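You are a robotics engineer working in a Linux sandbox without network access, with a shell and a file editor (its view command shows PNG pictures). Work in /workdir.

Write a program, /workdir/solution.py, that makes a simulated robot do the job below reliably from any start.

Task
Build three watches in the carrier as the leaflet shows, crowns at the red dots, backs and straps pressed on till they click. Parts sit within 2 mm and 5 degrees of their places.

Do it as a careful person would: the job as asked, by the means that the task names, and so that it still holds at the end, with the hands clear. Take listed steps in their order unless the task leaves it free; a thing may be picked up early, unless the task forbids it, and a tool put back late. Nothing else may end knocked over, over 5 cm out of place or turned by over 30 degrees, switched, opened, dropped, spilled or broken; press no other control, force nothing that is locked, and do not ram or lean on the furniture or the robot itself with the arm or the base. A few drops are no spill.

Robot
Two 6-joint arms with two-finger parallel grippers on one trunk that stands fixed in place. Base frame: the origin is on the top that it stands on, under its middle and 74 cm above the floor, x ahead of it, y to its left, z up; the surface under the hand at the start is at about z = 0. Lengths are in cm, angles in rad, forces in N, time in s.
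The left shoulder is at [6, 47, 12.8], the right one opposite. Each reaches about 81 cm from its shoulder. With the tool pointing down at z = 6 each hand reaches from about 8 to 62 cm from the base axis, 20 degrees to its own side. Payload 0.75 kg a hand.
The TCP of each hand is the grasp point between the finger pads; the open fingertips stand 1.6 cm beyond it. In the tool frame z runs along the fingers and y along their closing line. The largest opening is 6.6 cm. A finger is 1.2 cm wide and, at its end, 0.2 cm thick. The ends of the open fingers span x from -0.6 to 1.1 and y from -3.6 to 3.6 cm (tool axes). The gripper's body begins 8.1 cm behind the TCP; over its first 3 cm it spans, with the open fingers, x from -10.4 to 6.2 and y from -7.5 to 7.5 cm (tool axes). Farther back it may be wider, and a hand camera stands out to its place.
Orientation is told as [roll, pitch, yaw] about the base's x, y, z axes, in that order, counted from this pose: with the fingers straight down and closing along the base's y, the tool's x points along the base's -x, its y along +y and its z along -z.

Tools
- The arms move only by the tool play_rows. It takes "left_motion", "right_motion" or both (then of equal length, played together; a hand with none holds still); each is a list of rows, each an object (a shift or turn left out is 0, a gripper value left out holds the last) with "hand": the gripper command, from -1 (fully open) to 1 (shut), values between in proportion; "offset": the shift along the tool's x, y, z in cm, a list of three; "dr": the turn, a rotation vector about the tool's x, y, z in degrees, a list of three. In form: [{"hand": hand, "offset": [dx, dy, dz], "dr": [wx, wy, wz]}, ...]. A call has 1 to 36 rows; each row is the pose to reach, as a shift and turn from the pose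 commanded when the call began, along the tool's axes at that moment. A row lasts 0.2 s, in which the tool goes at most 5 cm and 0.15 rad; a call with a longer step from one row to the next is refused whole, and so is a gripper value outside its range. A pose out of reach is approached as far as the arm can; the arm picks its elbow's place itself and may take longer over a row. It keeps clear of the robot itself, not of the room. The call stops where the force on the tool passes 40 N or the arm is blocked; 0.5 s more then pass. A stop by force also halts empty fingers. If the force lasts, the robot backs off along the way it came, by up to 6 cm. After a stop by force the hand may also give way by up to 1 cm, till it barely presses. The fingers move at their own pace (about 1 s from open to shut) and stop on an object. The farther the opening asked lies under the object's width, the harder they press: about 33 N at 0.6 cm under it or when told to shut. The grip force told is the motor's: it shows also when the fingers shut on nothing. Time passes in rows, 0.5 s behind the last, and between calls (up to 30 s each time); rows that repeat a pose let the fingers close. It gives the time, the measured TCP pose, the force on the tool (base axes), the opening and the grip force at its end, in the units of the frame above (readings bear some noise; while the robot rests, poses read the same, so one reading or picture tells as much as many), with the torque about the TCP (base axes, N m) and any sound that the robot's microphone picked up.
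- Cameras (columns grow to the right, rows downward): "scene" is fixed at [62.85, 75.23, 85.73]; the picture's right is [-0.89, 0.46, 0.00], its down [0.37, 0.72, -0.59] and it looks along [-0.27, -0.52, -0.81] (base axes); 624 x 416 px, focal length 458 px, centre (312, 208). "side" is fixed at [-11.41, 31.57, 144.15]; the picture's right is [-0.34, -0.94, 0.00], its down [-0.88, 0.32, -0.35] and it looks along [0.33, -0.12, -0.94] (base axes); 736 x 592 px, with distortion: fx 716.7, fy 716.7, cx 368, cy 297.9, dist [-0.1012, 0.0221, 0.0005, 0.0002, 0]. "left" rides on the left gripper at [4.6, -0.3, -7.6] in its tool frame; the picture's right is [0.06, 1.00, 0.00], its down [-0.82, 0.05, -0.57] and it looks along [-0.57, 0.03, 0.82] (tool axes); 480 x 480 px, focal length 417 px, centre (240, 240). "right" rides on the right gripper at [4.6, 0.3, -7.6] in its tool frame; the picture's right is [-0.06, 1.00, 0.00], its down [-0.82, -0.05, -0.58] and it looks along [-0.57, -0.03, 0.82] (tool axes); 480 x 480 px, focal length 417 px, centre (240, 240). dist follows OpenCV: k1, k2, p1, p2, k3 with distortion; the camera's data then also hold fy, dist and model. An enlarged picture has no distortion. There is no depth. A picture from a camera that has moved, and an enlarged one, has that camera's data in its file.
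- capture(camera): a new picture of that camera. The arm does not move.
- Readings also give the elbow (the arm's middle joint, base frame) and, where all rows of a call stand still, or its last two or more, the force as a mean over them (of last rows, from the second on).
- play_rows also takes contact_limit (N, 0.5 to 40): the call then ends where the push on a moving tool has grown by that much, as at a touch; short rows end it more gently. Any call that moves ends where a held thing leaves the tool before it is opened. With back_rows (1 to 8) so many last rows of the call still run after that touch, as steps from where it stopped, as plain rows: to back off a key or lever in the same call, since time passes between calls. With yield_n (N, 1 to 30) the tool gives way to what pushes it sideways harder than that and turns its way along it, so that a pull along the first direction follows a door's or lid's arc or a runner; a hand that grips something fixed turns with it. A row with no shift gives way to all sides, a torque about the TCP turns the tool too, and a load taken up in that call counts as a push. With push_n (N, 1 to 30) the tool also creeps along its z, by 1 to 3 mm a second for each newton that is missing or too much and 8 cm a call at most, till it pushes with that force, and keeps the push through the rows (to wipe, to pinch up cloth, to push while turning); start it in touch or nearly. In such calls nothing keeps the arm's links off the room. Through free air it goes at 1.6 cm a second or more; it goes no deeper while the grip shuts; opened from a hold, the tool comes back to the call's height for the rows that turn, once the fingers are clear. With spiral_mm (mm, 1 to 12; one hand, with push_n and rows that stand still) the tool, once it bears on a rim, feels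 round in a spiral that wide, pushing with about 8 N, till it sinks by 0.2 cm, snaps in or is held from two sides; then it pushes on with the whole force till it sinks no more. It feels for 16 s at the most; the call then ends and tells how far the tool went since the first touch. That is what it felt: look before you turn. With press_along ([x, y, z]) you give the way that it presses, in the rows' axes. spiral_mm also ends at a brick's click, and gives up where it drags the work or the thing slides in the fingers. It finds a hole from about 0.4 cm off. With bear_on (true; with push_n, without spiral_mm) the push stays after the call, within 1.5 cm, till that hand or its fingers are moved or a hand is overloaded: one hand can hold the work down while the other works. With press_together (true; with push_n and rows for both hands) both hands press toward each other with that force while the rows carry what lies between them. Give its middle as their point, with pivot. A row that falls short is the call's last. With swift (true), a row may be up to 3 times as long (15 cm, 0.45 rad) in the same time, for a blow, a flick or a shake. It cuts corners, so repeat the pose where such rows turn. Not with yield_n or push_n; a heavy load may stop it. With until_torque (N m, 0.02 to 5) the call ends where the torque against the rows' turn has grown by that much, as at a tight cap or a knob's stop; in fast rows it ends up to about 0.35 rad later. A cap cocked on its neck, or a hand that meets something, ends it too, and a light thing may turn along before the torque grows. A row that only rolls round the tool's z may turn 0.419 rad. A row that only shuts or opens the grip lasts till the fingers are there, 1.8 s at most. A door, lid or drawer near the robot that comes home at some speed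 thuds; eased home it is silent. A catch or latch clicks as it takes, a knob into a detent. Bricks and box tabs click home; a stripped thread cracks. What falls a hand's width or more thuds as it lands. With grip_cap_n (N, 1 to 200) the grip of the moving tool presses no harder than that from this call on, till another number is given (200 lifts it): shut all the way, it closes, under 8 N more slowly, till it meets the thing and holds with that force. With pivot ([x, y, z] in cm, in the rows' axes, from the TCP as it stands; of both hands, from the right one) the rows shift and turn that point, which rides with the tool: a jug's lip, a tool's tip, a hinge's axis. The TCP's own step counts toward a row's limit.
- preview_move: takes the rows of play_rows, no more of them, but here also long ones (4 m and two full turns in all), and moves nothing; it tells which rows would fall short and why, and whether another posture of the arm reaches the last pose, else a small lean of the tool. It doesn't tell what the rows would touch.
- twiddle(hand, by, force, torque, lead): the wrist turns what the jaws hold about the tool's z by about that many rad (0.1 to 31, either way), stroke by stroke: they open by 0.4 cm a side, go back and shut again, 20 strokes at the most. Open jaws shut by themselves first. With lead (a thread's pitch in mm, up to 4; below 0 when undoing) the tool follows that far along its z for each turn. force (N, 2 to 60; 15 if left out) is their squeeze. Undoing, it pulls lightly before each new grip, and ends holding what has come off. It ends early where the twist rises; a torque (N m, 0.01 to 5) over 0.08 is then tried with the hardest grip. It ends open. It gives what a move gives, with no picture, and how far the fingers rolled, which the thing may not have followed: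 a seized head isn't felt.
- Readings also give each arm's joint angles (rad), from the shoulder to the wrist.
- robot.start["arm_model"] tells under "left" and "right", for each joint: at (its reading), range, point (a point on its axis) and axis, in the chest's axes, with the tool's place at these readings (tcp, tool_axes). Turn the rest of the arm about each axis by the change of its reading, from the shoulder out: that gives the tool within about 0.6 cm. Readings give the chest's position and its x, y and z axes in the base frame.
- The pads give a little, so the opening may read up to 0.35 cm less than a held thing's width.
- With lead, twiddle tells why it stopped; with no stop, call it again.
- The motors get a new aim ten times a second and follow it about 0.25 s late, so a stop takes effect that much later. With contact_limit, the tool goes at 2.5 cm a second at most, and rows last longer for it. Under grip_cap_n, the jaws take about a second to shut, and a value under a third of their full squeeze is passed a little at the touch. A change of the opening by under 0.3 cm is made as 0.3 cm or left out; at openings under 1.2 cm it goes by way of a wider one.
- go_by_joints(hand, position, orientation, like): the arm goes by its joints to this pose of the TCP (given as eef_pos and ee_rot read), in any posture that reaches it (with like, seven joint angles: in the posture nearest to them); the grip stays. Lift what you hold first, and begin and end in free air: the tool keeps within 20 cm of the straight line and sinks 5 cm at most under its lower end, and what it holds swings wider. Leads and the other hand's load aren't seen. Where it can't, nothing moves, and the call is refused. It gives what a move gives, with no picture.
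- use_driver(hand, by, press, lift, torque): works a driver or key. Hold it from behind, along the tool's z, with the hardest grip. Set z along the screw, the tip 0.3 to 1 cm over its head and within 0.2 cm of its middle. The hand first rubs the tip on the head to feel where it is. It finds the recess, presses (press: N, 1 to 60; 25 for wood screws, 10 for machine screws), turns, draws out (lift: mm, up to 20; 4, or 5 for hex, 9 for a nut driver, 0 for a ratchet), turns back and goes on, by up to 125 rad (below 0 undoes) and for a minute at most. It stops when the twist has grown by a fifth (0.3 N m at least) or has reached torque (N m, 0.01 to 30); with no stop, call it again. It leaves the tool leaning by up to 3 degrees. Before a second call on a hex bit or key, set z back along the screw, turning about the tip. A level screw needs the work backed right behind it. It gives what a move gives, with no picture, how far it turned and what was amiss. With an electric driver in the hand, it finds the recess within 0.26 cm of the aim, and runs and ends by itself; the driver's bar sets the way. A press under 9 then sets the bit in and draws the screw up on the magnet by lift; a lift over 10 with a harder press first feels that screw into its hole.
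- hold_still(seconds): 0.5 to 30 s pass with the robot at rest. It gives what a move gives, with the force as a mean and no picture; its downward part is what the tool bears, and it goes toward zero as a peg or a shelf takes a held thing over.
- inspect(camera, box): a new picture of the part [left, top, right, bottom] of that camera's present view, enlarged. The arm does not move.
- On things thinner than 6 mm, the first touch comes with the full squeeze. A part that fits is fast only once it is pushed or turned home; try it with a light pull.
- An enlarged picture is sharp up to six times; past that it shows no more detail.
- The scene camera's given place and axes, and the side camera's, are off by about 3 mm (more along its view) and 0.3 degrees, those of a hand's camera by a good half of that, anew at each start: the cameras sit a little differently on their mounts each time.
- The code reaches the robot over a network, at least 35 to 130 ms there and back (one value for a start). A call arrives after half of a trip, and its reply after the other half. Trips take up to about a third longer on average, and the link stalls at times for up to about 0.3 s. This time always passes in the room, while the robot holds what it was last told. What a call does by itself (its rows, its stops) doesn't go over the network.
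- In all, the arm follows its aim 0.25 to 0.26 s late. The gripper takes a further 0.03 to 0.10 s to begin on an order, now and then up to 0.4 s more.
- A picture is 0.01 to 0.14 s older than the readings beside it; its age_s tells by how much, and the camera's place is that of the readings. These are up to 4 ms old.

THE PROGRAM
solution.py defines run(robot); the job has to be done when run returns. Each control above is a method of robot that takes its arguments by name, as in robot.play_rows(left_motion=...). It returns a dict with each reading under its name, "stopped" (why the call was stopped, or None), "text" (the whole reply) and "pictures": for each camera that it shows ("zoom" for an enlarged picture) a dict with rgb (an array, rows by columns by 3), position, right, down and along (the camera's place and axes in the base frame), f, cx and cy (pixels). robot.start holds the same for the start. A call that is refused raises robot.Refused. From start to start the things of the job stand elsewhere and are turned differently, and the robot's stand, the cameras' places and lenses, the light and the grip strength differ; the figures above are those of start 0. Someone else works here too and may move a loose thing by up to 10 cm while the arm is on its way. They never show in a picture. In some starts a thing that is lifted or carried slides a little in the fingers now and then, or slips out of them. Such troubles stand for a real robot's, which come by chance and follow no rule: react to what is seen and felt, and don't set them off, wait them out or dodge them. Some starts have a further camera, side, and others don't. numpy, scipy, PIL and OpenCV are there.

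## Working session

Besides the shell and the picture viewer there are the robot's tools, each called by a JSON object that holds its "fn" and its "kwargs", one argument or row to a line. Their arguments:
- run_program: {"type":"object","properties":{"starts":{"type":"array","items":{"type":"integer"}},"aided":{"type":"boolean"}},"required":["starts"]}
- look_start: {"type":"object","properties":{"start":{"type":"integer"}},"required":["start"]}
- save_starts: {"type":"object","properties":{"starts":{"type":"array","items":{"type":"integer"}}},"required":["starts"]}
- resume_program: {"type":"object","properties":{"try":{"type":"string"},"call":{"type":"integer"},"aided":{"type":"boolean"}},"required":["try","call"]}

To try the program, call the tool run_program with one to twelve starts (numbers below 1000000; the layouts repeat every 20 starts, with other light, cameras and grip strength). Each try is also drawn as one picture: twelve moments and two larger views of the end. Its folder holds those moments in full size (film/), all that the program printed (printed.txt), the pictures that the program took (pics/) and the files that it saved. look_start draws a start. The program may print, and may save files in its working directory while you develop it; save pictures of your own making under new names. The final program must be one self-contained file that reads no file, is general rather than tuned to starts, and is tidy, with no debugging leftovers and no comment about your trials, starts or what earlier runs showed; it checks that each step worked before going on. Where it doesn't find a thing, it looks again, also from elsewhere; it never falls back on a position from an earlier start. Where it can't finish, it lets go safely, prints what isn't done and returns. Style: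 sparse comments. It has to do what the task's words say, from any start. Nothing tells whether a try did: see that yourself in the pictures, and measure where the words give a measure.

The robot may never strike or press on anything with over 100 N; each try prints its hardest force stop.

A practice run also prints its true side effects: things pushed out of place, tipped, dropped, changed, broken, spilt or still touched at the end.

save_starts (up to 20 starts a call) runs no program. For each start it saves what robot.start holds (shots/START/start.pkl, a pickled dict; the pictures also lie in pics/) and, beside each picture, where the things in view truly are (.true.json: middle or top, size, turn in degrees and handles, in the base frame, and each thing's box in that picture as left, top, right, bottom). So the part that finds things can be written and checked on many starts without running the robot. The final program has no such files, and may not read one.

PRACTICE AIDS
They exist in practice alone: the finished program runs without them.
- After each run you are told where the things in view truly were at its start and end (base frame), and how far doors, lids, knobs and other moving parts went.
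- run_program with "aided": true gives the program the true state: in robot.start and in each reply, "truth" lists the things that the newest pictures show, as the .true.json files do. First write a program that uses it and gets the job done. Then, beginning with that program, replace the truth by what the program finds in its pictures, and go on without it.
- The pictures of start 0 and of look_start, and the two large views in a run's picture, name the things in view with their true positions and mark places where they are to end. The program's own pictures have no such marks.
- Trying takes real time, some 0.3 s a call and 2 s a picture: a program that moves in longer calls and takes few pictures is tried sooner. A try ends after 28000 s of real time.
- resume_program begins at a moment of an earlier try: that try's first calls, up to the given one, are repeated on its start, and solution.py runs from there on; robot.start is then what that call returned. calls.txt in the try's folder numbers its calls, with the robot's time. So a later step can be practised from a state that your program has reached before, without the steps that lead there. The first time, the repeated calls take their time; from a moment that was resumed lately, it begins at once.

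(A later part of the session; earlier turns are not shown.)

```bash
cd /workdir; cat src/g_job.py
```

```text
# ---------------------------------------------------------------- the job

class Hold:
    """A way to grip a part: the fingertips' place and turn on it, and its width there.
    With a final hold the part can be seated or, if it lies upside down, turned over."""

    def __init__(self, point, yaw, width, cost=0.0, final=True, lean=0):
        self.hand, self.width, self.cost, self.final = leaning(upright(*point, np.radians(yaw)), lean), width, cost, final
        self.leans = (0, 6) if lean else (0, 6, -6, 12, -12, 18, -18)
        self.place = point, yaw % 180


def across(places, z, width, cost, final=False):
    return [Hold((0, y, z), yaw, width, cost + 0.1 * (yaw < 0), final) for y in places for yaw in (90, -90)]


def along(z, width, cost, final=False):
    return [Hold((0, 0, z), yaw, width, cost + 0.1 * (yaw == 0), final) for yaw in (180, 0)]


def strap_holds(*places):
    return [Hold((0, y, 0.25), yaw, 2.2, 0.7 * k + 2 * (yaw < 0), k < 2) for k, y in enumerate(places) for yaw in (90, -90)]


def under_holds(first, second, z, width, *places):
    return ([Hold((0, y, z + 0.17), yaw, width, lean=-28) for y, yaw in ((first, 90), (second, -90))]
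            + across({first, second, *places}, z, width, 0.0))


class Kind:
    """How a kind of part is handled. entry and release are heights over the seat; play is the leeway sideways."""

    def __init__(self, side, ground, z, base, seat, room, squeeze, entry, release, play, top, holds, under):
        self.side, self.ground, self.z = side, ground, z
        self.base, self.seat = base, pose(seat)
        self.room, self.squeeze, self.top, self.holds = room, squeeze, top, (holds, under)
        self.entry, self.release, self.play = entry, release, play


KINDS = {
    'case': Kind('left', 'mat', 0.0, None, (0, 0, 0.035), 1.0, 10, 0.36, (-0.1, 0.15), 0.15, (0, 0, 0.3),
                 [Hold((0, 0, 0.58), yaw, 4.6, yaw / 1800) for yaw in (0, 180)]
                 + across((-0.95, 0.95), 0.58, 3.9, 1.5, True) + across((-2.8, 2.8), 0.45, 2.98, 3.0),
                 under_holds(1.3, -1.3, 0.25, 3.9) + across((-2.8, 2.8), 0.45, 2.98, 1.5)),
    'board': Kind('left', 'tray', 1.3, 'case', (0, 0, 0.325), 0.32, 8, 0.75, (0.45, 0.78), 0.15, (0, -0.2, 0.12),
                  across((-0.35,), 0.12, 2.6, 0.0, True) + across((0.35, -1.05), 0.12, 2.6, 1.5, True) + along(0.12, 3.65, 2.0),
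                  under_holds(0, 0, 0.1, 3.18, -0.8, 0.7) + along(0.1, 3.86, 0.5)),
    'cell': Kind('left', 'tray', 1.3, 'board', (0, -0.35, 0.12), 0.9, 6, 0.3, (-0.1, 0.1), 0.07, (0, 0, 0.35),
                 across((0,), 0.18, 2.1, 0.0, True) + along(0.18, 2.5, 1.0) + across((-0.8, 0.8), 0.18, 2.1, 2.0),
                 under_holds(0.6, -0.6, 0.13, 2.1) + along(0.13, 2.5, 0.5)),
    'back': Kind('right', 'tray', 1.3, 'case', (0, 0, 0.78), 0.9, 8, 0.3, (0.0, 0.3), 0.12, (0, 0, 0.6),
                 along(0.12, 4.5, 0.0, True) + across((0,), 0.12, 3.8, 0.2, True) + across((-1.1, 1.1), 0.12, 3.8, 2.0),
                 under_holds(0, 0, 0.08, 3.8, -1.1, 1.1) + along(0.08, 4.5, 0.5)),
    'buckle': Kind('right', 'tray', 1.0, 'case', (0, -2.35, 0.325), 1.0, 10, 0.63, (0.0, 0.4), 0.15, (0, -0.35, 0.6),
                   strap_holds(-3.1, -4.3, -1.8, -5.6, -0.5), under_holds(-5.6, -2.5, 0.2, 2.2, -4, -0.5)),
    'holed': Kind('right', 'tray', 1.0, 'case', (0, 2.35, 0.325), 1.0, 10, 0.63, (0.0, 0.4), 0.15, (0, 0.35, 0.6),
                  strap_holds(1.8, 5.0, 3.4, 7.0, 0.5, 9.5), under_holds(3, 8.9, 0.1, 2.2, 6, 0.5)),
}
STRAPS = ('buckle', 'holed')
PRESSED = ('back', *STRAPS)
ENLARGED = {'cell': ((0, 0, 0.4), 3.2)}
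SPARE = {'case': (-8.6, 8.6), 'board': (-9.6, -6.5, 8.6), 'cell': (-10, -6.5, 8.6), 'back': (-9.4, -6.5, 8.6),
         'buckle': (-3.3, 14.5), 'holed': (-12.0, 2.8)}
VIEWS = {'left': [(34, 12, 0), (22, 28, 0), (30, 36, 0), (34, 48, 0), (46, 36, 0), (14, 12, -90), (22, 32, -150), (18, 24, 0),
                  (30, 48, 60), (42, 24, 0), (30, 8, 0), (14, 8, -90), (18, 24, 60)],
         'right': [(27, -24, 0), (28, -44, 0), (22, -33, 30), (36, -34, 0), (36, -50, 0), (24, -14, 0), (34, -16, 0),
                   (20, -48, 60), (20, -24, 60), (28, -60, -30), (29, -3, 0)]}
BODY = np.array([[x, k * y, -z] for k in (-1, 0, 1) for x, y, z in (
    (-10.6, 3, 10), (-10.6, 3, 16), (-6.5, 5, 10), (-2.5, 7.5, 10), (2.5, 7.5, 10), (6.5, 2.5, 10))])
LYING = [0.2, 0.2, 0.005, 0.002, 0.002, 0.05]
ALOFT = 5.5
PRESSES, ATTEMPTS, ROUNDS = 3, 16, 3


def fingertips(openings):
    """Points that the ends of the fingers take up at these openings, with a small margin."""
    return np.array([[x * (1 + 0.6 * up), k * (opening / 2 + thick * (0.22 + 0.4 * up)), 0.02 - up] for opening in openings
                     for k in (-1, 1) for x in (-0.6, -0.2, 0.2, 0.6) for thick in (0, 1) for up in (0, 0.25, 0.6, 1.2)])


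class Part:
    def __init__(self, name, lane, tint):
        self.name, self.kind, self.lane = name, KINDS[name], lane
        self.tint = tint if tints_of(name)[0] else None
        self.label = '%s of the %s watch' % (name + ' strap' * (name in STRAPS), tint)
        self.at = self.base = self.watch = self.inside = None
        self.trail, self.tried = [], []
        self.done = self.clicked = self.taken = self.missed = False
        self.touches, self.proud, self.losses = 0, np.inf, 0
        self.lay(False)

    def lay(self, under):
        """Note whether it lies upside down."""
        self.under, self.form = under, self.name + ' under' * under
        self.shape, self.middle = shape_of(self.form, self.tint), bounds(self.form).mean(0)
        self.holds = self.kind.holds[under]

    @property
    def seat(self):
        return (pose((self.lane, 0, 0)) if self.base is None else self.base.at) @ self.kind.seat

    def on_plate(self, x=0.0, y=0.0):
        droop = {'buckle': 0.018, 'holed': -0.018}.get(self.form, 0)
        return pose((x, y, PLATE - 3 * abs(droop)), turn([droop, 0, 0]))

    def lose(self, *places):
        filled = self.name == 'case' and self.watch[1].done
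        self.at, self.trail = self.seat if filled else None, [np.array(xy[:2]) for xy in places]
        self.done, self.losses = False, self.losses + 1

    def fault(self):
        """How far it is from its seat: sideways, in height, in tilt and in yaw."""
        off = inv(self.seat) @ self.at
        return norm(off[:2, 3]), off[2, 3], np.pi if self.under else tilt_of(off), abs(yaw_of(off))

    def seated(self):
        """Whether it lies in its seat, or on it if it has yet to be pressed."""
        side, height, tilt, yaw = self.fault()
        if self.name in PRESSED:
            return side < 0.22 and height < (0.24 if self.name == 'back' else 0.4) and tilt < 0.12 and yaw < 0.07
        return side < 0.17 and height < 0.13 and tilt < 0.06 and yaw < 0.07

    def lies_level(self):
        """Whether its height is known, because it lies on the plate or on the floor of its seat."""
        return (self.seated() and self.name not in PRESSED) or (tilt_of(self.at) < 0.09 and self.at[2, 3] < PLATE + 0.3)

    def home(self):
        if self.name in PRESSED:
            return self.clicked
        if self.name == 'cell':
            # A cell fits tightly and may stand too little proud to show, so the fingertips feel its height.
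            return self.caught() and self.proud < 0.05 * self.touches
        return self.seated()

    def fix(self):
        """From now on it goes along with its case."""
        if self.clicked:
            self.at = self.seat
        self.done, self.touches, self.inside = True, 0, inv(self.watch[0].at) @ self.at

    def caught(self):
        """Whether it hangs on the rim of its seat."""
        side, height, tilt, yaw = self.fault()
        return side < (0.3 if self.base else 0.6) and height < self.kind.entry + 0.1 and tilt < 0.3 and yaw < 0.15


class Job:
    def __init__(self, robot):
        self.sounds = Counter()
        self.arms = {side: Arm(robot, side, self.sounds) for side in ('left', 'right')}
        self.Refused = robot.Refused
        self.parts, self.shots, self.gone, self.losses, self.vain = [], [], [], [], []
        self.carrier = self.shape = None
        self.fresh = {side: list(views) for side, views in VIEWS.items()}

    def other(self, arm):
        return self.arms['right' if arm.side == 'left' else 'left']

    # ------------------------------------------------------------ moving about

    def hazard(self, arm, hand):
        """How far the gripper's body would come into the room of the leaflet, the pole or the arm's own foot."""
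        x, y, z = apply(hand, BODY).T
        depth = [6 - np.hypot(x, y), 11 - norm(np.c_[x, y] - arm.chain.shoulder[:2], axis=1)]
        if self.carrier is not None:
            depth.append(np.minimum(x - self.carrier[0, 3] - 21.5 - 0.55 * z, 36 - np.abs(y)) / 3)
        return 2 * max(0, np.max(depth))

    def strain(self, arm, hand, rise=3.0):
        """How awkward a hand pose is for an arm."""
        q = arm.joints_for(hand) if arm.span(hand) < 67 else None
        if q is None or (rise and arm.joints_for(lifted(hand, rise)) is None):
            return np.inf
        return (5 * max(0, 1.25 - q[2]) ** 2 + 12 * max(0, 0.9 - q[2]) + 4 * max(0, abs(q[5]) - 2.7)
                + self.hazard(arm, hand))

    def park(self, arm):
        if not arm.parked:
            self.go(arm, upright(26, 42 * arm.sign, 20), alone=False)
            arm.parked = True

    def clearance(self, arm, goal):
        """The least height over a place at which what the hand holds passes over the trays and the watches."""
        corners = np.vstack([apply(hand @ arm.grasp, arm.held.shape.corners()) - hand[:3, 3] for hand in (arm.hand, goal)])
        margin = 0.8 + 0.06 * norm(corners, axis=1).max() + max(0.2, -corners[:, 2].min())
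        carrier = arm.carrier(goal)
        tall = carrier[2, 3] + (1.5 if any(p.name == 'back' and p.at is not None for p in self.parts) else 1.1)

        def floor(xy):
            outside = np.abs(apply(inv(carrier), corners + [*xy, 0])[:, :2]) - [10.5, 12]
            return margin + np.interp(norm(np.maximum(outside, 0), axis=1).min(), [2, 5], [tall, 1.9])

        return floor

    def go(self, arm, goal, opening=None, height=ALOFT, alone=True):
        if alone:
            self.park(self.other(arm))
        floor = self.clearance(arm, goal) if arm.held else lambda xy: height
        if self.carrier is not None and (norm(apart(arm.hand, goal)[:3]) > 12 or norm(apart(arm.hand, goal)[3:]) > 0.6):
            # Beside the leaflet the hand comes and goes without turning.
            for T in (arm.hand, goal):
                if T[0, 3] > self.carrier[0, 3] + 18:
                    xy = self.carrier[0, 3] + 11, T[1, 3] + 3 * arm.sign
                    via = pose((*xy, max(T[2, 3], floor(xy))), T[:3, :3])
                    if arm.joints_for(via) is not None:
                        arm.travel(via, floor, opening)
        arm.travel(goal, floor, opening)

    def view(self, arm, x, y, heading, height, sides=(0,)):
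        """The best hand pose from which, shifted to these sides, to look at a place, or None."""
        options = []
        for swing in np.radians([0, 30, -30, 60, -60, 90, -90, 135, -135, 180]):
            for lean in (0, 12, -12):
                hand = leaning(upright(0, 0, height, heading + swing), lean)
                eye, ray = (hand @ inv(arm.mount))[:3, 3], hand[:3, :3] @ [-0.45, 0, 1]
                hand[:2, 3] = (x, y) - (eye + ray * (1.2 - eye[2]) / ray[2])[:2]
                strain = max(self.strain(arm, hand @ pose((0, side, 0)), 0) for side in sides)
                options.append((strain + 0.8 * abs(swing) + lean / 30, hand))
            if min(cost for cost, _ in options) < 0.8 * abs(swing) + 0.3:
                break
        cost, hand = min(options, key=lambda option: option[0])
        return hand if cost < 8 else None

    def shoot(self, arm, x, y, heading, height=23.0):
        hand = self.view(arm, x, y, heading, height)
        if hand is None:
            return None
        self.go(arm, hand, OPEN)
        pic = arm.look()
        pic.found, pic.arm = {}, arm
        self.shots.append(pic)
        return pic

    # ------------------------------------------------------------ the carrier

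    def find_carrier(self):
        plain = shape_of('carrier', ('other',) * 3)
        labels = [[], [], []]
        for arm in (self.arms['right'], self.arms['left']):
            places = [(30, 3 * arm.sign), (30, 14 * arm.sign), (22, 5 * arm.sign), (38, 5 * arm.sign), (30, -6 * arm.sign)]
            if self.carrier is not None:
                places.insert(0, apply(self.carrier, (-4 * arm.sign, 0, 0))[:2])
            for x, y in places:
                pic = self.shoot(arm, x, y, 0.0, 19.0)
                nests = detect(pic, 'nest', 'plate', 1.4, -np.pi / 2) if pic else []
                fits = [fit(pic, plain, inv(pic.eye) @ T @ pose((-lane, 0, 0)), [1, 1, 1, 0.06, 0.06, 0.06], pic.blocked,
                            reach=16) for _, T, _ in nests[:2] for lane in LANES]
                best = best_of(fits)
                if best.share > 0.7:
                    self.carrier = arm.learn(pic, best.M)
                    arm.note_carrier(self.carrier)
                    for seen, lane in zip(labels, LANES):
                        like = Likeness(pic, [(shape_of('nest', 'pink'), best.M @ pose((lane, 0, 0)))] + pic.blocked)
                        if like.shown > 0.5 and 'pink' in like.colours:
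                            seen.append((like.rosy['pink'], like.colours['pink'].sum() / like.colours['gold'].sum()))
                    if arm.side == 'right' or all(labels):
                        break
        if not (all(labels) and all(arm.carriers for arm in self.arms.values())):
            raise Trouble('the carrier was not found')
        rosy, light = np.array([np.max(seen, 0) for seen in labels]).T
        pink = rosy.argmax()
        black = min((k for k in range(3) if k != pink), key=lambda k: light[k])
        self.prepare(tuple('pink' if k == pink else 'black' if k == black else 'white' for k in range(3)))

    def prepare(self, tints):
        self.tints, self.shape = tints, shape_of('carrier', tints)
        watches = [[Part(name, lane, tint) for name in KINDS] for lane, tint in zip(LANES, tints)]
        for watch in watches:
            for part in watch:
                part.watch, part.base = watch, next((p for p in watch if p.name == part.kind.base), None)
        # Pink goes first, since in a glare it may pass for white.
        self.parts = list(chain(*zip(*sorted(watches, key=lambda watch: watch[0].tint != 'pink'))))

    def scene(self, arm, pic, M, but=None):
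        """All that a picture shows, with the carrier at M."""
        things = [(p.shape, M @ p.at) for p in self.parts if p.at is not None and p is not but]
        if arm.held not in (None, but):
            things.append((arm.held.shape, arm.mount @ arm.grasp))
        return things + [(self.shape, M)] * (but is not self) + pic.blocked
< truncated lines 282-680 >
...) + room)
            fail('the fingers missed the %s')
        square = np.zeros(6)
        square[1] = -(grasp @ grip)[1, 3]
        square[[3, 5]] = -turn_of(grasp @ grip)[[0, 2]]
        arm.held, arm.grasp, arm.width = part, step_pose(square) @ grasp, arm.opening
        part.at, part.tried, part.touches, part.proud, part.clicked, part.taken = None, [], 0, np.inf, False, True
        arm.step(lifted(arm.hand, 1.5), False)

    def turn_over(self, arm):
        """Draw the hanging end of the held part over the carrier's far edge, which swings it right side up."""
        part, hand = arm.held, self.brink(arm)[1]

        def goal(carrier, y, z):
            corners = apply(hand @ arm.grasp, part.shape.corners())
            return carrier @ pose((0, FAR_EDGE + y - corners[:, 1].min(), PLATE + z - corners[:, 2].min())) @ hand

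        known = arm.levels, arm.carriers
        self.go(arm, goal(arm.carrier(self.carrier @ hand), -9, 3.0))
        self.sight(arm, True)
        carrier, (arm.levels, arm.carriers) = arm.carrier(), known
        self.go(arm, goal(carrier, 1.2, 1.0))
        arm.settle(goal(carrier, 1.2, -0.7), 0.3, 0.1)
        x, _, z = (inv(carrier) @ arm.hand)[:3, 3]
        length = z - PLATE + 1
        for y, z in ((0.6 * length, z), (length + 1.2, PLATE + 1.0)):
            arm.step(carrier @ pose((x, FAR_EDGE - y, z), hand[:3, :3]), False)
        arm.fingers(arm.opening + 1)
        arm.held = None
        part.lay(False)
        part.lose(apply(carrier, (x, FAR_EDGE - 1.2 - np.ptp(bounds(part.form)[:, 1]) / 2, 0)))
        arm.step(arm.hand @ pose((0, 0, -2.5)), False)

    def put(self, arm, spot):
        """Set the held part into its seat, or onto a spare place of the carrier."""
        part, kind = arm.held, arm.held.kind
        first, width = arm.grasp, arm.opening

        def goal(height):
            # A strap comes down well off the case, which would tip if the strap touched its rim.
            out = np.sign(part.middle[1]) * np.interp(height, [0.2, 0.8], [0.08, 0.22]) * (part.name in STRAPS)
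            at = part.seat @ pose((0, out, 0)) if spot is None else spot
            return self.on_carrier(arm, lifted(at, height) @ inv(arm.grasp))

        def observe(rough=False):
            self.sight(arm, rough, rough or spot is None)
            slid = step_of(arm.grasp @ inv(first))
            if spot is None and (abs(slid[0]) > 0.6 or abs(slid[4]) > 0.2):
                raise Trouble('the %s has slid in the fingers' % part.label)

        self.go(arm, goal(2.0))
        observe(True)
        for attempt in range(4):
            if spot is None:
                entry, (low, high), across, play = kind.entry, kind.release, 0.08, kind.play
                if part.name == 'cell':
                    # The fingertips come to rest on the board's frame.
                    low, high = np.add(kind.release, max(0.1, 0.33 - inv(arm.grasp)[2, 3]))
            else:
                entry, (low, high), across, play = 0.8, (-0.2, 0.3), 0.25, 0.35
            aim = (low + high) / 2
            self.servo(arm, observe, lambda: goal(entry + 0.25), across, -0.2, 0.25)
            high += 0.05 * attempt - aim
            if self.servo(arm, observe, lambda: goal(aim), play, low - aim, high, 3, False, 0.04 * attempt) or self.sounds['snap']:
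                break
        else:
            raise Trouble('the %s did not go down into its place' % part.label)
        at = inv(arm.carrier()) @ arm.hand @ arm.grasp
        inside = spot is None and part.name in ('board', 'cell')
        arm.fingers(width + (0.32 if inside else 0.8))
        if inside and part.name == 'board':
            # The open fingers would lift the case; they close again over the board, which has dropped into it.
            arm.fingers(width - 0.4)
            if arm.opening > width - 0.15:
                arm.fingers(0)
                raise Trouble('the %s did not drop into the case' % part.label)
        elif inside and arm.squeeze > 3:
            arm.fingers(arm.opening + 0.3)
        at[2, 3] = (part.seat if spot is None else spot)[2, 3] + 0.12 * (spot is None and part.name in PRESSED)
        part.at, arm.held = at, None
        arm.step(lifted(arm.hand, 1.5), False)
        self.inspect(arm, part, 4.0 if part.name == 'holed' else 1.0)

    def inspect(self, arm, part, back=1.0, rough=False):
        """Look at a part that was let go, from that far back; if it does not show, from elsewhere."""
        here, at = arm.hand, part.at
        for shift, rise in ((-back, 2.0), (1.5 if back > 0 else -2.5, 4.5)):
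            hand = flat(*here[:2, 3], here[2, 3] + rise, heading_of(here)) @ pose((shift, 0, 0))
            hand[:3, :3] = here[:3, :3]
            self.go(arm, hand if arm.joints_for(hand) is not None else here, OPEN, 0)
            pic = self.sight(arm, rough)
            if part.base:
                self.shift_watch(arm, pic, part.watch[0])
            if ((not rough and self.measure(arm, pic, part, [0.2, 0.2, 0.2, 0.05, 0.05, 0.05]))
                    or self.measure(arm, pic, part, [0.5, 0.5, 0.4, 0.2, 0.2, 0.2], 40)):
                break
        else:
            part.lose(apply(self.on_carrier(arm, at), part.middle))
            raise Trouble('the %s is not where it was let go' % part.label)
        self.level_off(arm, pic, part)

    def handiest(self, hands):
        """The arm and the pose, out of hand poses on the carrier with their costs, that are the least trouble."""
        options = [(cost + self.strain(arm, self.on_carrier(arm, hand)) + arm.parked
                    + 0.2 * abs(wrap(heading_of(self.carrier @ hand) - heading_of(arm.hand))), arm, hand)
                   for arm in self.arms.values() for hand, cost in hands]
        return min(options, key=lambda option: option[0])[1:]

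    def look_along(self, part):
        """Look at a strap and its watch from the side, where a gap between them shows."""
        arm, hand = self.handiest([(upright(part.lane, 5 * np.sign(part.middle[1]), 7, yaw), 0) for yaw in (0, np.pi)])
        self.go(arm, self.on_carrier(arm, hand), OPEN)
        pic = self.sight(arm, True)
        self.shift_watch(arm, pic, part.watch[0])
        at = part.at = part.seat
        if self.measure(arm, pic, part, [0.3, 0.3, 0.08, 0.03, 0.02, 0.05], 15):
            if not part.seated():
                part.done = part.clicked = False
        elif not (part.clicked or self.sounds['snap']):
            part.lose(apply(self.on_carrier(arm, at), part.middle))

    def touch(self, part, spot, opening, point, forces, sway=0.0):
        """Bring the fingertips down to spot on the carrier and press at a point of it; gives the arm."""
        turns = (0, np.pi) if opening else np.pi / 2 * np.array([1, -1, 2, 0])
        arm, hand = self.handiest([(spot @ leaning(upright(0, 0, 0, yaw), lean) @ pose((-0.45 * np.sign(lean), 0, 0)),
                                    (lean / 9) ** 2) for yaw in turns for lean in (0, 6, -6, 12, -12)])

        def goal(height):
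            return lifted(self.on_carrier(arm, hand), height)

        self.go(arm, goal(2.5), opening, 4.5)
        self.sight(arm, True)
        if not self.servo(arm, lambda: self.sight(arm), lambda: goal(0.6), 0.1, -0.2, 0.25, spare=0.1):
            raise Trouble('the hand did not come to rest over the %s' % part.label)
        part.touches += 1
        arm.step(goal(0.1), False)
        arm.press(apply(inv(hand) @ spot, point), forces, sway)
        self.free(arm)
        if part.name == 'cell':
            self.sight(arm)
            part.proud = (inv(arm.carrier() @ part.seat) @ arm.hand @ inv(hand) @ spot)[2, 3] - part.kind.top[2]
        arm.step(goal(1.5), False)
        part.at = flat(*part.at[:2, 3], part.seat[2, 3], yaw_of(part.at))
        return arm

    def nudge(self, part):
        """Rub a part, with all that lies in it, down off the rim of its seat."""
        forces = (4, 9 + 4 * part.touches) if part.name == 'cell' else (4,)
        top = part if part.base else [p for p in part.watch[:4] if p is part or p.at is not None and p.caught()][-1]
        spot = flat(*apply(top.at, top.kind.top), yaw_of(top.seat))
        self.inspect(self.touch(part, spot, 0, (0, 0, 0), forces, 3.0), part)

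    def press(self, part):
        """Press a back home with the shut fingers, or a strap with one finger while the other holds the watch down."""
        forces = (4, 8, 12, 16, 20, 23, 26, 29, 32, 35)
        if part.name == 'back':
            self.inspect(self.touch(part, part.seat @ pose(part.kind.top), 0, (0, 0, 0), forces), part)
        else:
            end, roll = np.sign(part.middle[1]), 0.064 + 0.015 * min(part.touches, 2)
            spot = part.seat @ pose((0, -1.97 * end, 0.6 + 2.3 * roll), turn([-roll * end, 0, 0]))
            self.touch(part, spot, 4.4, (0, 1.8 * end, 0), forces)
            self.look_along(part)

    def refasten(self, part):
        """Find what has popped off the watch of a part: by eye, or else by pressing until something clicks."""
        suspects = sorted((p for p in part.watch if p.clicked), key=lambda p: (p.name == 'back', p is part))
        checks = [(self.look_along, p) for p in suspects if p.name in STRAPS] + [(self.press, p) for p in suspects]
        for check, p in checks:
            self.sounds['snap'] = 0
            check(p)
            if self.sounds['snap'] or not p.clicked:
                return
        for p in suspects[:1]:
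            p.done = p.clicked = False

    def free(self, arm):
        """Get the hand back into free air after a stop."""
        if arm.sent is None:
            for _ in range(4):
                if arm.hand[2, 3] > 4.5:
                    break
                arm.send([np.r_[arm.hand[2, :3] * k, 0, 0, 0] for k in (0.7, 1.4, 2.1, 2.1)])
            arm.anchor()

    def recover(self, blind=False):
        """Lift the hands clear after a fault, and lay down what one still holds."""
        for arm in self.arms.values():
            part, place = arm.held, arm.hand[:2, 3]
            if part:
                for _ in range(4):
                    before = arm.opening
                    arm.fingers(0)
                    if arm.opening > before - 0.03:
                        break
                if arm.opening < 0.1:
                    arm.held, start = None, part.trail[0]
                    part.lose(place + unit(start - place) * min(4, norm(start - place)), (start + place) / 2, start)
            self.free(arm)
            if arm.hand[2, 3] < 4:
                arm.step(lifted(arm.hand, 1.5), False)
            if arm.held:
                spot = min(self.spare_places(part), key=lambda T: self.strain(arm, self.on_carrier(arm, T) @ inv(arm.grasp))
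                           + 0.01 * norm(self.on_carrier(arm, T)[:2, 3] - place))
                if not blind and abs(arm.opening - arm.width) < 0.3:
                    return self.put(arm, spot)
                goal = self.on_carrier(arm, spot) @ inv(arm.grasp)
                goal = goal if self.strain(arm, goal) < 8 else upright(*place, 3.2, heading_of(arm.hand))
                self.go(arm, lifted(goal, 1.5))
                arm.settle(lifted(goal, 0.5), 0.5, 0.25)
                arm.fingers(arm.opening + 1)
                arm.held = None
                part.lose(arm.hand[:, 3])
                arm.step(lifted(arm.hand, 1.5), False)

    def move(self, part, T):
        """Take a part, from T or else from its place on the carrier, to its seat or a step toward it."""
        def where(arm):
            return self.on_carrier(arm, part.at) if T is None else T

        # What will not click is laid aside, to be looked at anew with what is under it.
        aside = part.name in PRESSED and part.touches >= PRESSES
        plan = self.plan(part, where, aside)
        if plan is None:
            part.lose(apply(where(self.arms['left']), part.middle))
            raise Trouble('the %s is out of reach' % part.label)
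        arm, hold, grip, spot = plan
        self.pick(arm, part, hold, grip, where(arm))
        if part.under and spot is None:
            return self.turn_over(arm)
        self.put(arm, spot)
        if aside:
            part.lose(apply(where(arm), part.middle))
            if part.name == 'back':
                part.watch[2].done, part.watch[2].proud = False, np.inf

    def advance(self, part):
        """Take the next step toward getting a part home."""
        T = self.find(part) if part.at is None and not part.clicked else None
        if T is None and part.home():
            part.fix()
        elif T is None and part.seated() and part.name in PRESSED and part.touches < PRESSES:
            if part.touches == 1:
                self.nudge(part.watch[0])
            self.press(part)
        elif T is None and part.caught() and part.name not in STRAPS and part.touches < PRESSES:
            self.nudge(part)
        else:
            self.move(part, T)

    def attempt(self, step, *args):
        """Take a step, and after any trouble get the hands free; says whether the step worked."""
        actions = [lambda: step(*args), self.recover] + [lambda: self.recover(True)] * 2
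        for action in actions:
            try:
                action()
                return action is actions[0]
            except (Trouble, self.Refused, ValueError) as trouble:
                print(trouble)
        return False

    def install(self, last):
        """Work on a part, and first on any part before it that has come undone."""
        parts = last.watch[:last.watch.index(last) + 1]
        for _ in range(ATTEMPTS):
            part = next((p for p in parts if not p.done), None)
            if part is None or part.missed:
                return
            self.sounds.clear()
            self.attempt(self.advance, part)
            part.clicked |= part.name in PRESSED and self.sounds['snap'] > 0
            for _ in range(3):
                if self.sounds['pop'] and self.attempt(self.refasten, part):
                    self.sounds['pop'] -= 1

    def build(self):
        for _ in range(ROUNDS):
            if not (self.parts or self.attempt(self.find_carrier)):
                continue
            for part in self.parts:
                part.missed = False
                if not part.done and all(p.done for p in part.watch[:part.watch.index(part)]):
                    self.install(part)
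            for part in self.parts[::-1]:
                if part.name in STRAPS and part.done:
                    self.attempt(self.look_along, part)
            if all(p.done for p in self.parts):
                return

    def finish(self):
        self.attempt(self.recover)
        for arm in 2 * list(self.arms.values()):
            self.attempt(self.park, arm)
        undone = [p.label for p in self.parts if not p.done] if self.parts else ['everything']
        print('not done: ' + ', '.join(undone) if undone else 'the three watches are built')
```

```bash
cd /workdir; sed -n 280,490p src/g_job.py
```

```text
            things.append((arm.held.shape, arm.mount @ arm.grasp))
        return things + [(self.shape, M)] * (but is not self) + pic.blocked

    def carrier_in(self, arm, pic):
        """Fit the carrier in a picture that was taken after a long move."""
        M, fits = inv(pic.eye) @ arm.carrier(), []
        for slide in (30, 60):
            fits.append(fit(pic, self.shape, M, [1, 1, 1, 0.06, 0.06, 0.06], self.scene(arm, pic, M, self), 'mat', slide, 16))
            if fits[-1].share > 0.6:
                break
        return best_of(fits)

    def sight(self, arm, rough=False, needed=True):
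        """Look at the carrier and at what the hand holds; gives the picture, with the carrier's pose in it."""
        pic = arm.look()
        pic.M = inv(pic.eye) @ arm.carrier()
        M = self.carrier_in(arm, pic).M if rough else pic.M
        if arm.held:
            self.check_grasp(arm, pic, self.scene(arm, pic, M, arm.held))
        f = fit(pic, self.shape, M, [1, 1, 1, 0.03, 0.03, 0.03], self.scene(arm, pic, M, self), slide=8, reach=5.5)
        if f.share > 0.4 and f.count * f.share > 25:
            arm.note_carrier(arm.learn(pic, f.M))
            pic.M = f.M
        elif needed:
            raise Trouble('the carrier is not where it was')
        return pic

    def locate(self, arm, pic, part, M, doubt, others, ground, slide):
        """Fit a part that is expected at M in the picture, or within slide px of that."""
        reach = 5.5 if slide < 12 else 11
        if part.name in ENLARGED:
            middle, size = ENLARGED[part.name]
            at = apply(M, middle)
            zoom = arm.enlarge(pic, at, size + 2 * slide * at[2] / pic.f)
            pic, slide, reach = zoom, slide * zoom.f / pic.f, 1.5 * reach
        f = fit(pic, part.shape, M, doubt, others, ground, slide, reach)
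        if part.name == 'holed' and 0.45 < f.share < 0.92:
            # One hole may have been taken for the next.
            rival = best_of(fit(pic, part.shape, f.M @ pose((0, y, 0)), doubt, others, ground, 0, 5.5) for y in (-0.7, 0.7))
            f = rival if rival.share > f.share + 0.06 and rival.count > f.count else f
        return f

    def check_grasp(self, arm, pic, others):
        """Fit the held part, which can only slide and turn between the pads."""
        part = arm.held

        def attempt(pitch, loose, slide):
            grasp = pose(R=turn([0, pitch, 0])) @ arm.grasp
            R, p = inv(grasp)[:3, :3], inv(grasp)[:3, 3]
            spread = np.block([[R, np.cross(p, R.T).T], [np.zeros((3, 3)), R]])
            spread *= [0.1 * loose, 0.03, 0.1 * loose, 0.008 * loose, 0.02 * loose, 0.008]
            return self.locate(arm, pic, part, arm.mount @ grasp, spread @ spread.T, others, 'plate', slide)

        if arm.opening < arm.width - 0.4:
            raise Trouble('the %s has slipped from the fingers' % part.label)
        best = attempt(0, 1, 0)
        if best.share < 0.75:
            rival = best_of(attempt(pitch, 5, 30) for pitch in (0, 0.12, -0.12, 0.3, -0.3, 0.55, -0.55))
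            if rival.count * rival.share > 1.3 * best.count * best.share:
                best = rival
        if best.share < 0.4:
            raise Trouble('the %s is not in the fingers as it was' % part.label)
        arm.grasp = inv(arm.mount) @ best.M

    def measure(self, arm, pic, part, doubt, slide=8, least=0.5):
        """Fit a part that lies on the carrier; says whether it showed."""
        if part.form == 'case':
            part.shape = shape_of('watch' if part.watch[3].clicked else 'case', part.tint)
        f = self.locate(arm, pic, part, pic.M @ part.at, doubt, self.scene(arm, pic, pic.M, part), 'plate', slide)
        if f.share < least or f.count < 26:
            return False
        part.at = inv(pic.M) @ f.M
        for p in part.watch[1:] if part.name == 'case' else ():
            p.at = part.at @ p.inside if p.done else p.at
        return True

    def level_off(self, arm, pic, part):
        """Measure a part better where its height is known."""
        if part.lies_level():
            rest = pose((0, 0, part.seat[2, 3])) if part.seated() else part.on_plate()
            eye = inv(pic.M)[:3, 3]
            ray = part.at[:3, 3] - eye
            part.at = flat(*(eye + ray * (rest[2, 3] - eye[2]) / ray[2])[:2], 0, yaw_of(part.at)) @ rest
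            self.measure(arm, pic, part, LYING)

    def shift_watch(self, arm, pic, case):
        """A case has some play in its nest, and may be pushed up onto the rim."""
        if (not self.measure(arm, pic, case, [0.1, 0.1, 0.003, 0.001, 0.001, 0.02])
                and self.measure(arm, pic, case, [0.4, 0.4, 0.15, 0.05, 0.05, 0.1], 25, 0.7)):
            self.level_off(arm, pic, case)
        if case.done and (case.fault()[0] > 0.2 or case.fault()[1] > 0.13):
            case.done, case.touches = False, 0

    # ------------------------------------------------------------ finding a part

    def unknown(self, pic, part, T):
        """Whether a pose is no picture on the leaflet, no part already known and none that was taken away since."""
        age = self.shots.index(pic) if pic in self.shots else len(self.shots)
        printed = part.name != 'case' and T[0, 3] > self.carrier[0, 3] + 21 and abs(T[1, 3]) < 40
        gone = any(name == part.name and when > age and norm(T[:2, 3] - xy) < 3 for name, xy, when in self.gone)
        known = any(p.name == part.name and p.at is not None and norm(apart(self.on_carrier(pic.arm, p.at), T)[:2]) < 1.2
                    for p in self.parts)
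        return not (printed or gone or known)

    def sightings(self, pic, part):
        """Where a picture shows such a part as it was laid out."""
        if part.name not in pic.found:
            heading = None if part.name == 'case' else yaw_of(self.carrier)
            pic.found[part.name] = detect(pic, part.name, part.kind.ground, part.kind.z, heading)
        return [flat(*T[:3, 3], yaw_of(T)) for tint, T, _ in pic.found[part.name]
                if tint == part.tint and self.unknown(pic, part, T)]

    def laid_out(self, part):
        """Where such a part was seen before, or is seen in new pictures."""
        side = part.kind.side
        for pic in self.shots[::-1]:
            if pic.arm.side == side:
                yield from self.sightings(pic, part)
        while self.fresh[side]:
            x, y, heading = self.fresh[side].pop(0)
            pic = self.shoot(self.arms[side], x, y, np.radians(heading))
            if pic:
                yield from self.sightings(pic, part)

    def confirm(self, part, guess):
        """The pose of a part that was laid out, seen from close by, or None."""
        plan = self.plan(part, lambda arm: guess)
        self.gone.append((part.name, guess[:2, 3], len(self.shots)))
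        pic = plan and self.shoot(plan[0], *apply(guess, part.middle)[:2], heading_of(guess @ plan[2]),
                                  15.0 if part.name == 'holed' else 13.0)
        seen = [T for T in (self.sightings(pic, part) if pic else ()) if part.tint or norm(apart(T, guess)[:2]) < 4]
        return min(seen, key=lambda T: norm(apart(T, guess)[:2]), default=None)

    def register(self, arm, pic):
        """If the newest picture shows the carrier, all that lies on it is known there."""
        f = self.carrier_in(arm, pic)
        pic.arm, pic.M, pic.known = arm, f.M, []
        if f.share > 0.6 and f.count > 100:
            arm.note_carrier(arm.learn(pic, f.M))
            pic.known = self.scene(arm, pic, f.M)
        return pic

    def stray(self, pic, part, T):
        """Whether a pose may be that of a dropped part, and not of one that still waits in its place."""
        waiting = [W for old in self.shots if part.taken and part.name in old.found for W in self.sightings(old, part)]
        return self.unknown(pic, part, T) and all(norm(apart(W, T)[:2]) > 1.5 for W in waiting)

    def dropped(self, pic, part, xy, reach):
        """Where the newest picture may show the part, lying anyhow within reach of xy, and whether upside down."""
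        self.register(pic.arm, pic)
        found = [(merit - 0.25 * under, under, T) for under in (False, True)[:2 - (part.name in STRAPS)]
                 for merit, T in strays(pic, part.name + ' under' * under, part.tint, xy, reach)]
        return [(under, T) for merit, under, T in sorted(found, key=lambda s: -s[0]) if merit > 0.85 and self.stray(pic, part, T)]

    def search(self, part, places):
        """Look round places where a part was lost, from three sides."""
        for k, heading in enumerate(np.radians([0, 70, -70]) + 0.5 * np.sin(2.4 * (part.losses - 1))):
            for xy in places:
                arm = min(self.arms.values(), key=lambda arm: norm(xy - arm.chain.shoulder[:2]))
                pic = self.shoot(arm, *xy, heading, 18.0 - 2 * k)
                if pic:
                    yield from self.dropped(pic, part, xy, 11)[:2]
                    seat = self.on_carrier(arm, part.seat)
                    if part.taken and norm(apply(seat, part.middle)[:2] - xy) < 8:
                        yield False, seat

    def sweep(self, part):
        """Look everywhere."""
        views = [(arm, x, y, np.radians(h)) for arm in self.arms.values() for x, y, h in VIEWS[arm.side]]
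        for arm, x, y, heading in sorted(views, key=lambda view: view[0].side != part.kind.side):
            pic = self.shoot(arm, x, y, heading + 0.25, 20.0)
            if pic:
                yield from self.dropped(pic, part, (x, y), 13)[:1]

    def examine(self, arm, part, guess, heading):
        """Settle how a dropped part lies, from two pictures taken close by; gives its pose and the last picture."""
        middle = apply(guess, part.middle)[:2]
        hand = self.view(arm, *middle, heading, 8.0, (-2.5, 2.5))
        if hand is None:
            return None, None
        pics = []
        for side in (-2.5, 2.5):
            self.go(arm, hand @ pose((0, side, 0)), OPEN)
            pics.append(self.register(arm, arm.look()))
        first, pic = pics
        first.eye = pic.eye @ (pic.M @ inv(first.M) if first.known and pic.known else inv(pic.told) @ first.told)
        options = [(1.15, part.under, None)]
        for under in (False, True)[:2 - (part.name in STRAPS)]:
            form = part.name + ' under' * under
            starts = [T for p in pics for _, T in strays(p, form, part.tint, middle, 3)[:2]]
            for start in starts + [guess] * (under == part.under):
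                merit, T = fit_pair(pics, form, part.tint, start)
                if merit and self.stray(pic, part, T):
                    options.append((merit, under, T))
        _, under, T = max(options, key=lambda option: option[0])
        part.lay(under)
        return T, pic

    def check_side(self, arm, part, T):
        """Settle which side of a strap is up: on its underside, the block at its end stands proud of the band."""
        end = np.sign(part.middle[1])
        out = (T[:3, 3] - arm.chain.shoulder)[:2]
        heading = yaw_of(T) + np.pi * (T[:2, 0] @ out < 0)
        pic = self.shoot(arm, *apply(T, (0, 1.5 * end, 0))[:2], heading, 6.0)
        if pic is None:
            return T
        M = fit(pic, part.shape, inv(pic.eye) @ T, [1, 1, 0.5, 0.02, 0.02, 0.04], pic.blocked, 'plate', 30, 11).M
        zoom = arm.enlarge(pic, apply(M, (0, 0.9 * end, 0.4)), 4.0)
        rise = pose((0, 0, 0.285 if part.name == 'holed' else 0.11))
        upper, under = (fit(zoom, shape_of(form, part.tint), start, [0.1, 0.1, 0.1, 0.01, 0.03, 0.02], pic.blocked, 'plate', 12, 11)
                        for form, start in ((part.name, M), (part.name + ' under', M @ rise)))
```

```bash
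cd /workdir; sed -n 490,685p src/g_job.py
```

```text
                        for form, start in ((part.name, M), (part.name + ' under', M @ rise)))
        part.lay(bool(under.share > upper.share + 0.03))
        return T @ rise if part.under else T

    def retrieve(self, part, guesses):
        """The pose of a dropped part at the first of the guesses that proves right, and the picture that shows it."""
        for under, guess in guesses:
            part.lay(under)
            middle = apply(guess, part.middle)[:2]
            if sum(norm(middle - xy) < 1.2 for xy in self.vain) < 2:
                plan = self.plan(part, lambda arm: guess)
                T, pic = self.examine(plan[0], part, guess, heading_of(guess @ plan[2])) if plan else (None, None)
                if T is not None:
                    return T, pic
                self.vain.append(middle)
        return None, None

    def find(self, part):
        """The pose of a part, checked from close by; None if it lies on the carrier, where its place is noted."""
        self.vain = []
        T, pic = self.retrieve(part, self.search(part, part.trail))
        if T is None and part.taken:
            self.losses.append((part.name, part.tint, part.trail[0]))
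        for guess in self.laid_out(part) if T is None and not part.taken else ():
            part.lay(False)
            part.trail, T = [], self.confirm(part, guess)
            if T is None:
                part.lose(apply(guess, part.middle))
                T, pic = self.retrieve(part, self.search(part, part.trail))
            if T is not None:
                break
        if T is None:
            places = [xy for *sort, xy in self.losses if sort == [part.name, part.tint]]
            T, pic = self.retrieve(part, chain(self.search(part, places), self.sweep(part)))
        if T is None:
            part.missed = True
            raise Trouble('the %s was not found' % part.label)
        self.gone.append((part.name, T[:2, 3], len(self.shots)))
        if part.form == 'back' and abs(wrap(yaw_of(T) - yaw_of(self.carrier))) > np.pi / 2:
            T = T @ flat(yaw=np.pi)
        if pic is None:
            return T
        arm, carrier = pic.arm, pic.arm.carrier()
        part.trail = [apply(T, part.middle)[:2]]
        if part.name in STRAPS:
            T = self.check_side(arm, part, T)
        x, y, _ = apply(inv(carrier) @ T, part.middle)
        if not pic.known or abs(x) > 12.5 or abs(y - 1.2) > 13.6:
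            return T
        part.at = inv(carrier) @ T
        if part.fault()[0] < 0.4 and not part.under:
            grip = self.plan(part, lambda arm: self.on_carrier(arm, part.at))
            arm, grip = (grip[0], grip[2]) if grip else (arm, part.holds[0].hand)
            self.go(arm, lifted(self.on_carrier(arm, part.at) @ grip, 2.0), OPEN)
            self.inspect(arm, part, rough=True)
        return None

    # ------------------------------------------------------------ planning

    def on_carrier(self, arm, at):
        return arm.carrier(self.carrier @ at) @ at

    def spare_places(self, part):
        taken = [apply(p.at, p.middle) for p in self.parts if p.at is not None and not p.done and p is not part]
        spots = [part.on_plate(x, y) for x in (-4, 4) for y in SPARE[part.name]]
        return [T for T in spots if all(norm(apply(T, part.middle) - at) > 7 for at in taken)] or spots

    def room(self, part, hold, at):
        """How much wider than a part at that place the fingers can come down beside it; 0 if something is in their way."""
        things = [(self.shape, np.eye(4))] + [(p.shape, p.at) for p in self.parts if p.at is not None and p is not part]
        most = min(0.9 if part.under else part.kind.room, (1.0, 0.5, 0.32)[len(part.tried) % 3])
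        bottom = apply(at, part.shape.corners())[:, 2].min()
        for room in (most, 0.5, 0.32):
            points = apply(lifted(at @ hold.hand, 0.06), fingertips((hold.width + 0.1, hold.width + room + 0.1)))
            points[:, 2] = np.maximum(points[:, 2], bottom + 0.15)
            if room <= most and not any(shape.holds(apply(inv(T), points)).any() for shape, T in things):
                return room
        return 0

    def best_grip(self, arm, holds, poses):
        best = np.inf, None, None
        for hold, price in holds:
            for lean in hold.leans:
                grip, cost = leaning(hold.hand, lean), price + (lean / 19) ** 2
                for T in poses:
                    if cost < best[0]:
                        cost += self.strain(arm, T @ grip)
                if cost < best[0]:
                    best = cost, hold, grip
        return best

    def brink(self, arm):
        """The cost and the hand pose, over the carrier's far edge, with which an arm can turn a part over."""
        hands = [leaning(upright(x, FAR_EDGE + 1, PLATE + 2, np.pi / 2), 40) for x in (-4, 4)]
        return min(((self.strain(arm, self.on_carrier(arm, hand)), hand) for hand in hands), key=lambda pair: pair[0])

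    def last_move(self, arm, part, holds, T):
        """The cost, hold and grip with which an arm takes a part from T to its seat, or turns it over."""
        poses = [T] if part.under else [T, self.on_carrier(arm, part.seat)]
        cost, hold, grip = self.best_grip(arm, [pair for pair in holds if pair[0].final], poses)
        return cost + (self.brink(arm)[0] if part.under else 0), hold, grip

    def plan(self, part, where, aside=False):
        """The arm, hold and grip for a part that lies at where(arm), and the spare place, if it needs to go there first."""
        arm = self.arms[part.kind.side]
        T = where(arm)
        at = inv(arm.carrier(T)) @ T if part.at is None else part.at
        holds = [(hold, hold.cost + 2.5 * part.tried.count(hold.place) + 8 * (self.room(part, hold, at) == 0)
                  + 8 * abs((T @ hold.hand)[2, 1])) for hold in part.holds]
        holds.sort(key=lambda pair: pair[1])
        options = [(np.inf,) * 5]
        # A part that lies aslant is gripped roughly, so it is first laid flat.
        if tilt_of(T) < 0.15 and not aside:
            options += [(*self.last_move(arm, part, holds, where(arm)), arm, None) for arm in self.arms.values()]
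        if min(option[0] for option in options) > 1.2:
            usual = [(hold, hold.cost) for hold in part.holds]
            holds = [pair for pair in holds if not (part.under and pair[0].final)]
            for spot in self.spare_places(part):
                more = min(self.last_move(arm, part, usual, self.on_carrier(arm, spot))[0] for arm in self.arms.values())
                more += 4 if part.at is not None and part.lies_level() else 1.2
                for arm in self.arms.values() if more < min(option[0] for option in options) else ():
                    cost, hold, grip = self.best_grip(arm, holds, [where(arm), self.on_carrier(arm, spot)])
                    options.append((cost + more, hold, grip, arm, spot))
        cost, hold, grip, arm, spot = min(options, key=lambda option: option[0])
        return (arm, hold, grip, spot) if cost < 40 else None

    # ------------------------------------------------------------ handling

    def servo(self, arm, observe, goal, across, low, high, tries=4, learn=True, spare=0.0):
        """Move until a look shows the hand at goal(): within across sideways (at the last try spare more), and between
        low and high over it."""
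        sink = 0
        for left in range(tries)[::-1]:
            arm.settle(lifted(goal(), -sink), across * 0.7, min(-low, high) * 0.7, 3 if learn else 1, learn)
            observe()
            point = arm.grasp if arm.held else np.eye(4)
            miss = apart(goal() @ point, arm.hand @ point)
            if (norm(miss[:2]) < across + spare * (left == 0) and low < miss[2] < high and abs(miss[5]) < 0.025
                    and norm(miss[3:5]) < 0.05):
                return True
            if not learn and miss[2] > high:
                sink = min(0.25, sink + 0.7 * miss[2])
        return False

    def pick(self, arm, part, hold, grip, T):
        """Take a part that lies about at T."""
        kind, where = part.kind, [T]
        room = self.room(part, hold, inv(arm.carrier(T)) @ T if part.at is None else part.at) or 0.32
        strayed = bool(part.trail) if part.at is None else not part.lies_level()

        def fail(how):
            part.lose(apply(where[0], part.middle))
            raise Trouble(how % part.label)

        def observe(rough=False):
            if part.at is not None:
                pic = self.sight(arm, rough, False)
                doubt = [0.2, 0.2, 0.03, 0.01, 0.01, 0.05] if strayed else LYING
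                if not self.measure(arm, pic, part, doubt, 15 if rough else 8):
                    fail('the %s is not where it was put')
                where[0] = arm.carrier() @ part.at
                return
            pic = arm.look()
            tilt = 0.04 if rough else 0.015
            f = max((self.locate(arm, pic, part, inv(pic.eye) @ where[0], [1, 1, 1, tilt, tilt, 0.1], pic.blocked, ground,
                                 35 if rough else 10) for ground in (('mat', 'tray') if strayed else (kind.ground,))),
                    key=lambda f: f.share)
            if f.share < 0.5:
                fail('the %s is not where it was seen')
            where[0] = pic.eye @ f.M if strayed else arm.learn(pic, f.M)

        def goal(height):
            return where[0] @ lifted(grip, height)

        part.trail = [apply(T, part.middle)[:2]]
        clear = bounds(part.form)[1, 2] - grip[2, 3] + 0.35 + 0.5 * abs(hold.hand[2, 0])
        sink = min(0.4, 0.12 * (1 + len(part.tried))) if strayed else 0.08 * (part.form == 'board')
        part.tried.append(hold.place)
        self.go(arm, goal(3.0), min(OPEN, hold.width + 2.5))
        observe(True)
        arm.fingers(hold.width + room)
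        close = min(0.15, room / 4)
        if not self.servo(arm, observe, lambda: goal(clear), close, -0.25, 0.4, spare=0.05):
            raise Trouble('the hand did not come to rest over the %s' % part.label)
        self.servo(arm, observe, lambda: goal(-sink), close + 0.12, -0.15, 0.1 + 0.08 * (sink > 0), 3, False)
        grasp = inv(arm.hand) @ where[0]
        if inv(grasp)[2, 3] - grip[2, 3] > 0.25:
            fail('the fingers did not get down round the %s')
        arm.fingers(0, grip_cap_n=kind.squeeze)
        if abs(arm.opening - hold.width + 0.05) > 0.25:
            arm.fingers(max(hold.width, arm.opening) + room)
            fail('the fingers missed the %s')
        square = np.zeros(6)
        square[1] = -(grasp @ grip)[1, 3]
        square[[3, 5]] = -turn_of(grasp @ grip)[[0, 2]]
        arm.held, arm.grasp, arm.width = part, step_pose(square) @ grasp, arm.opening
```

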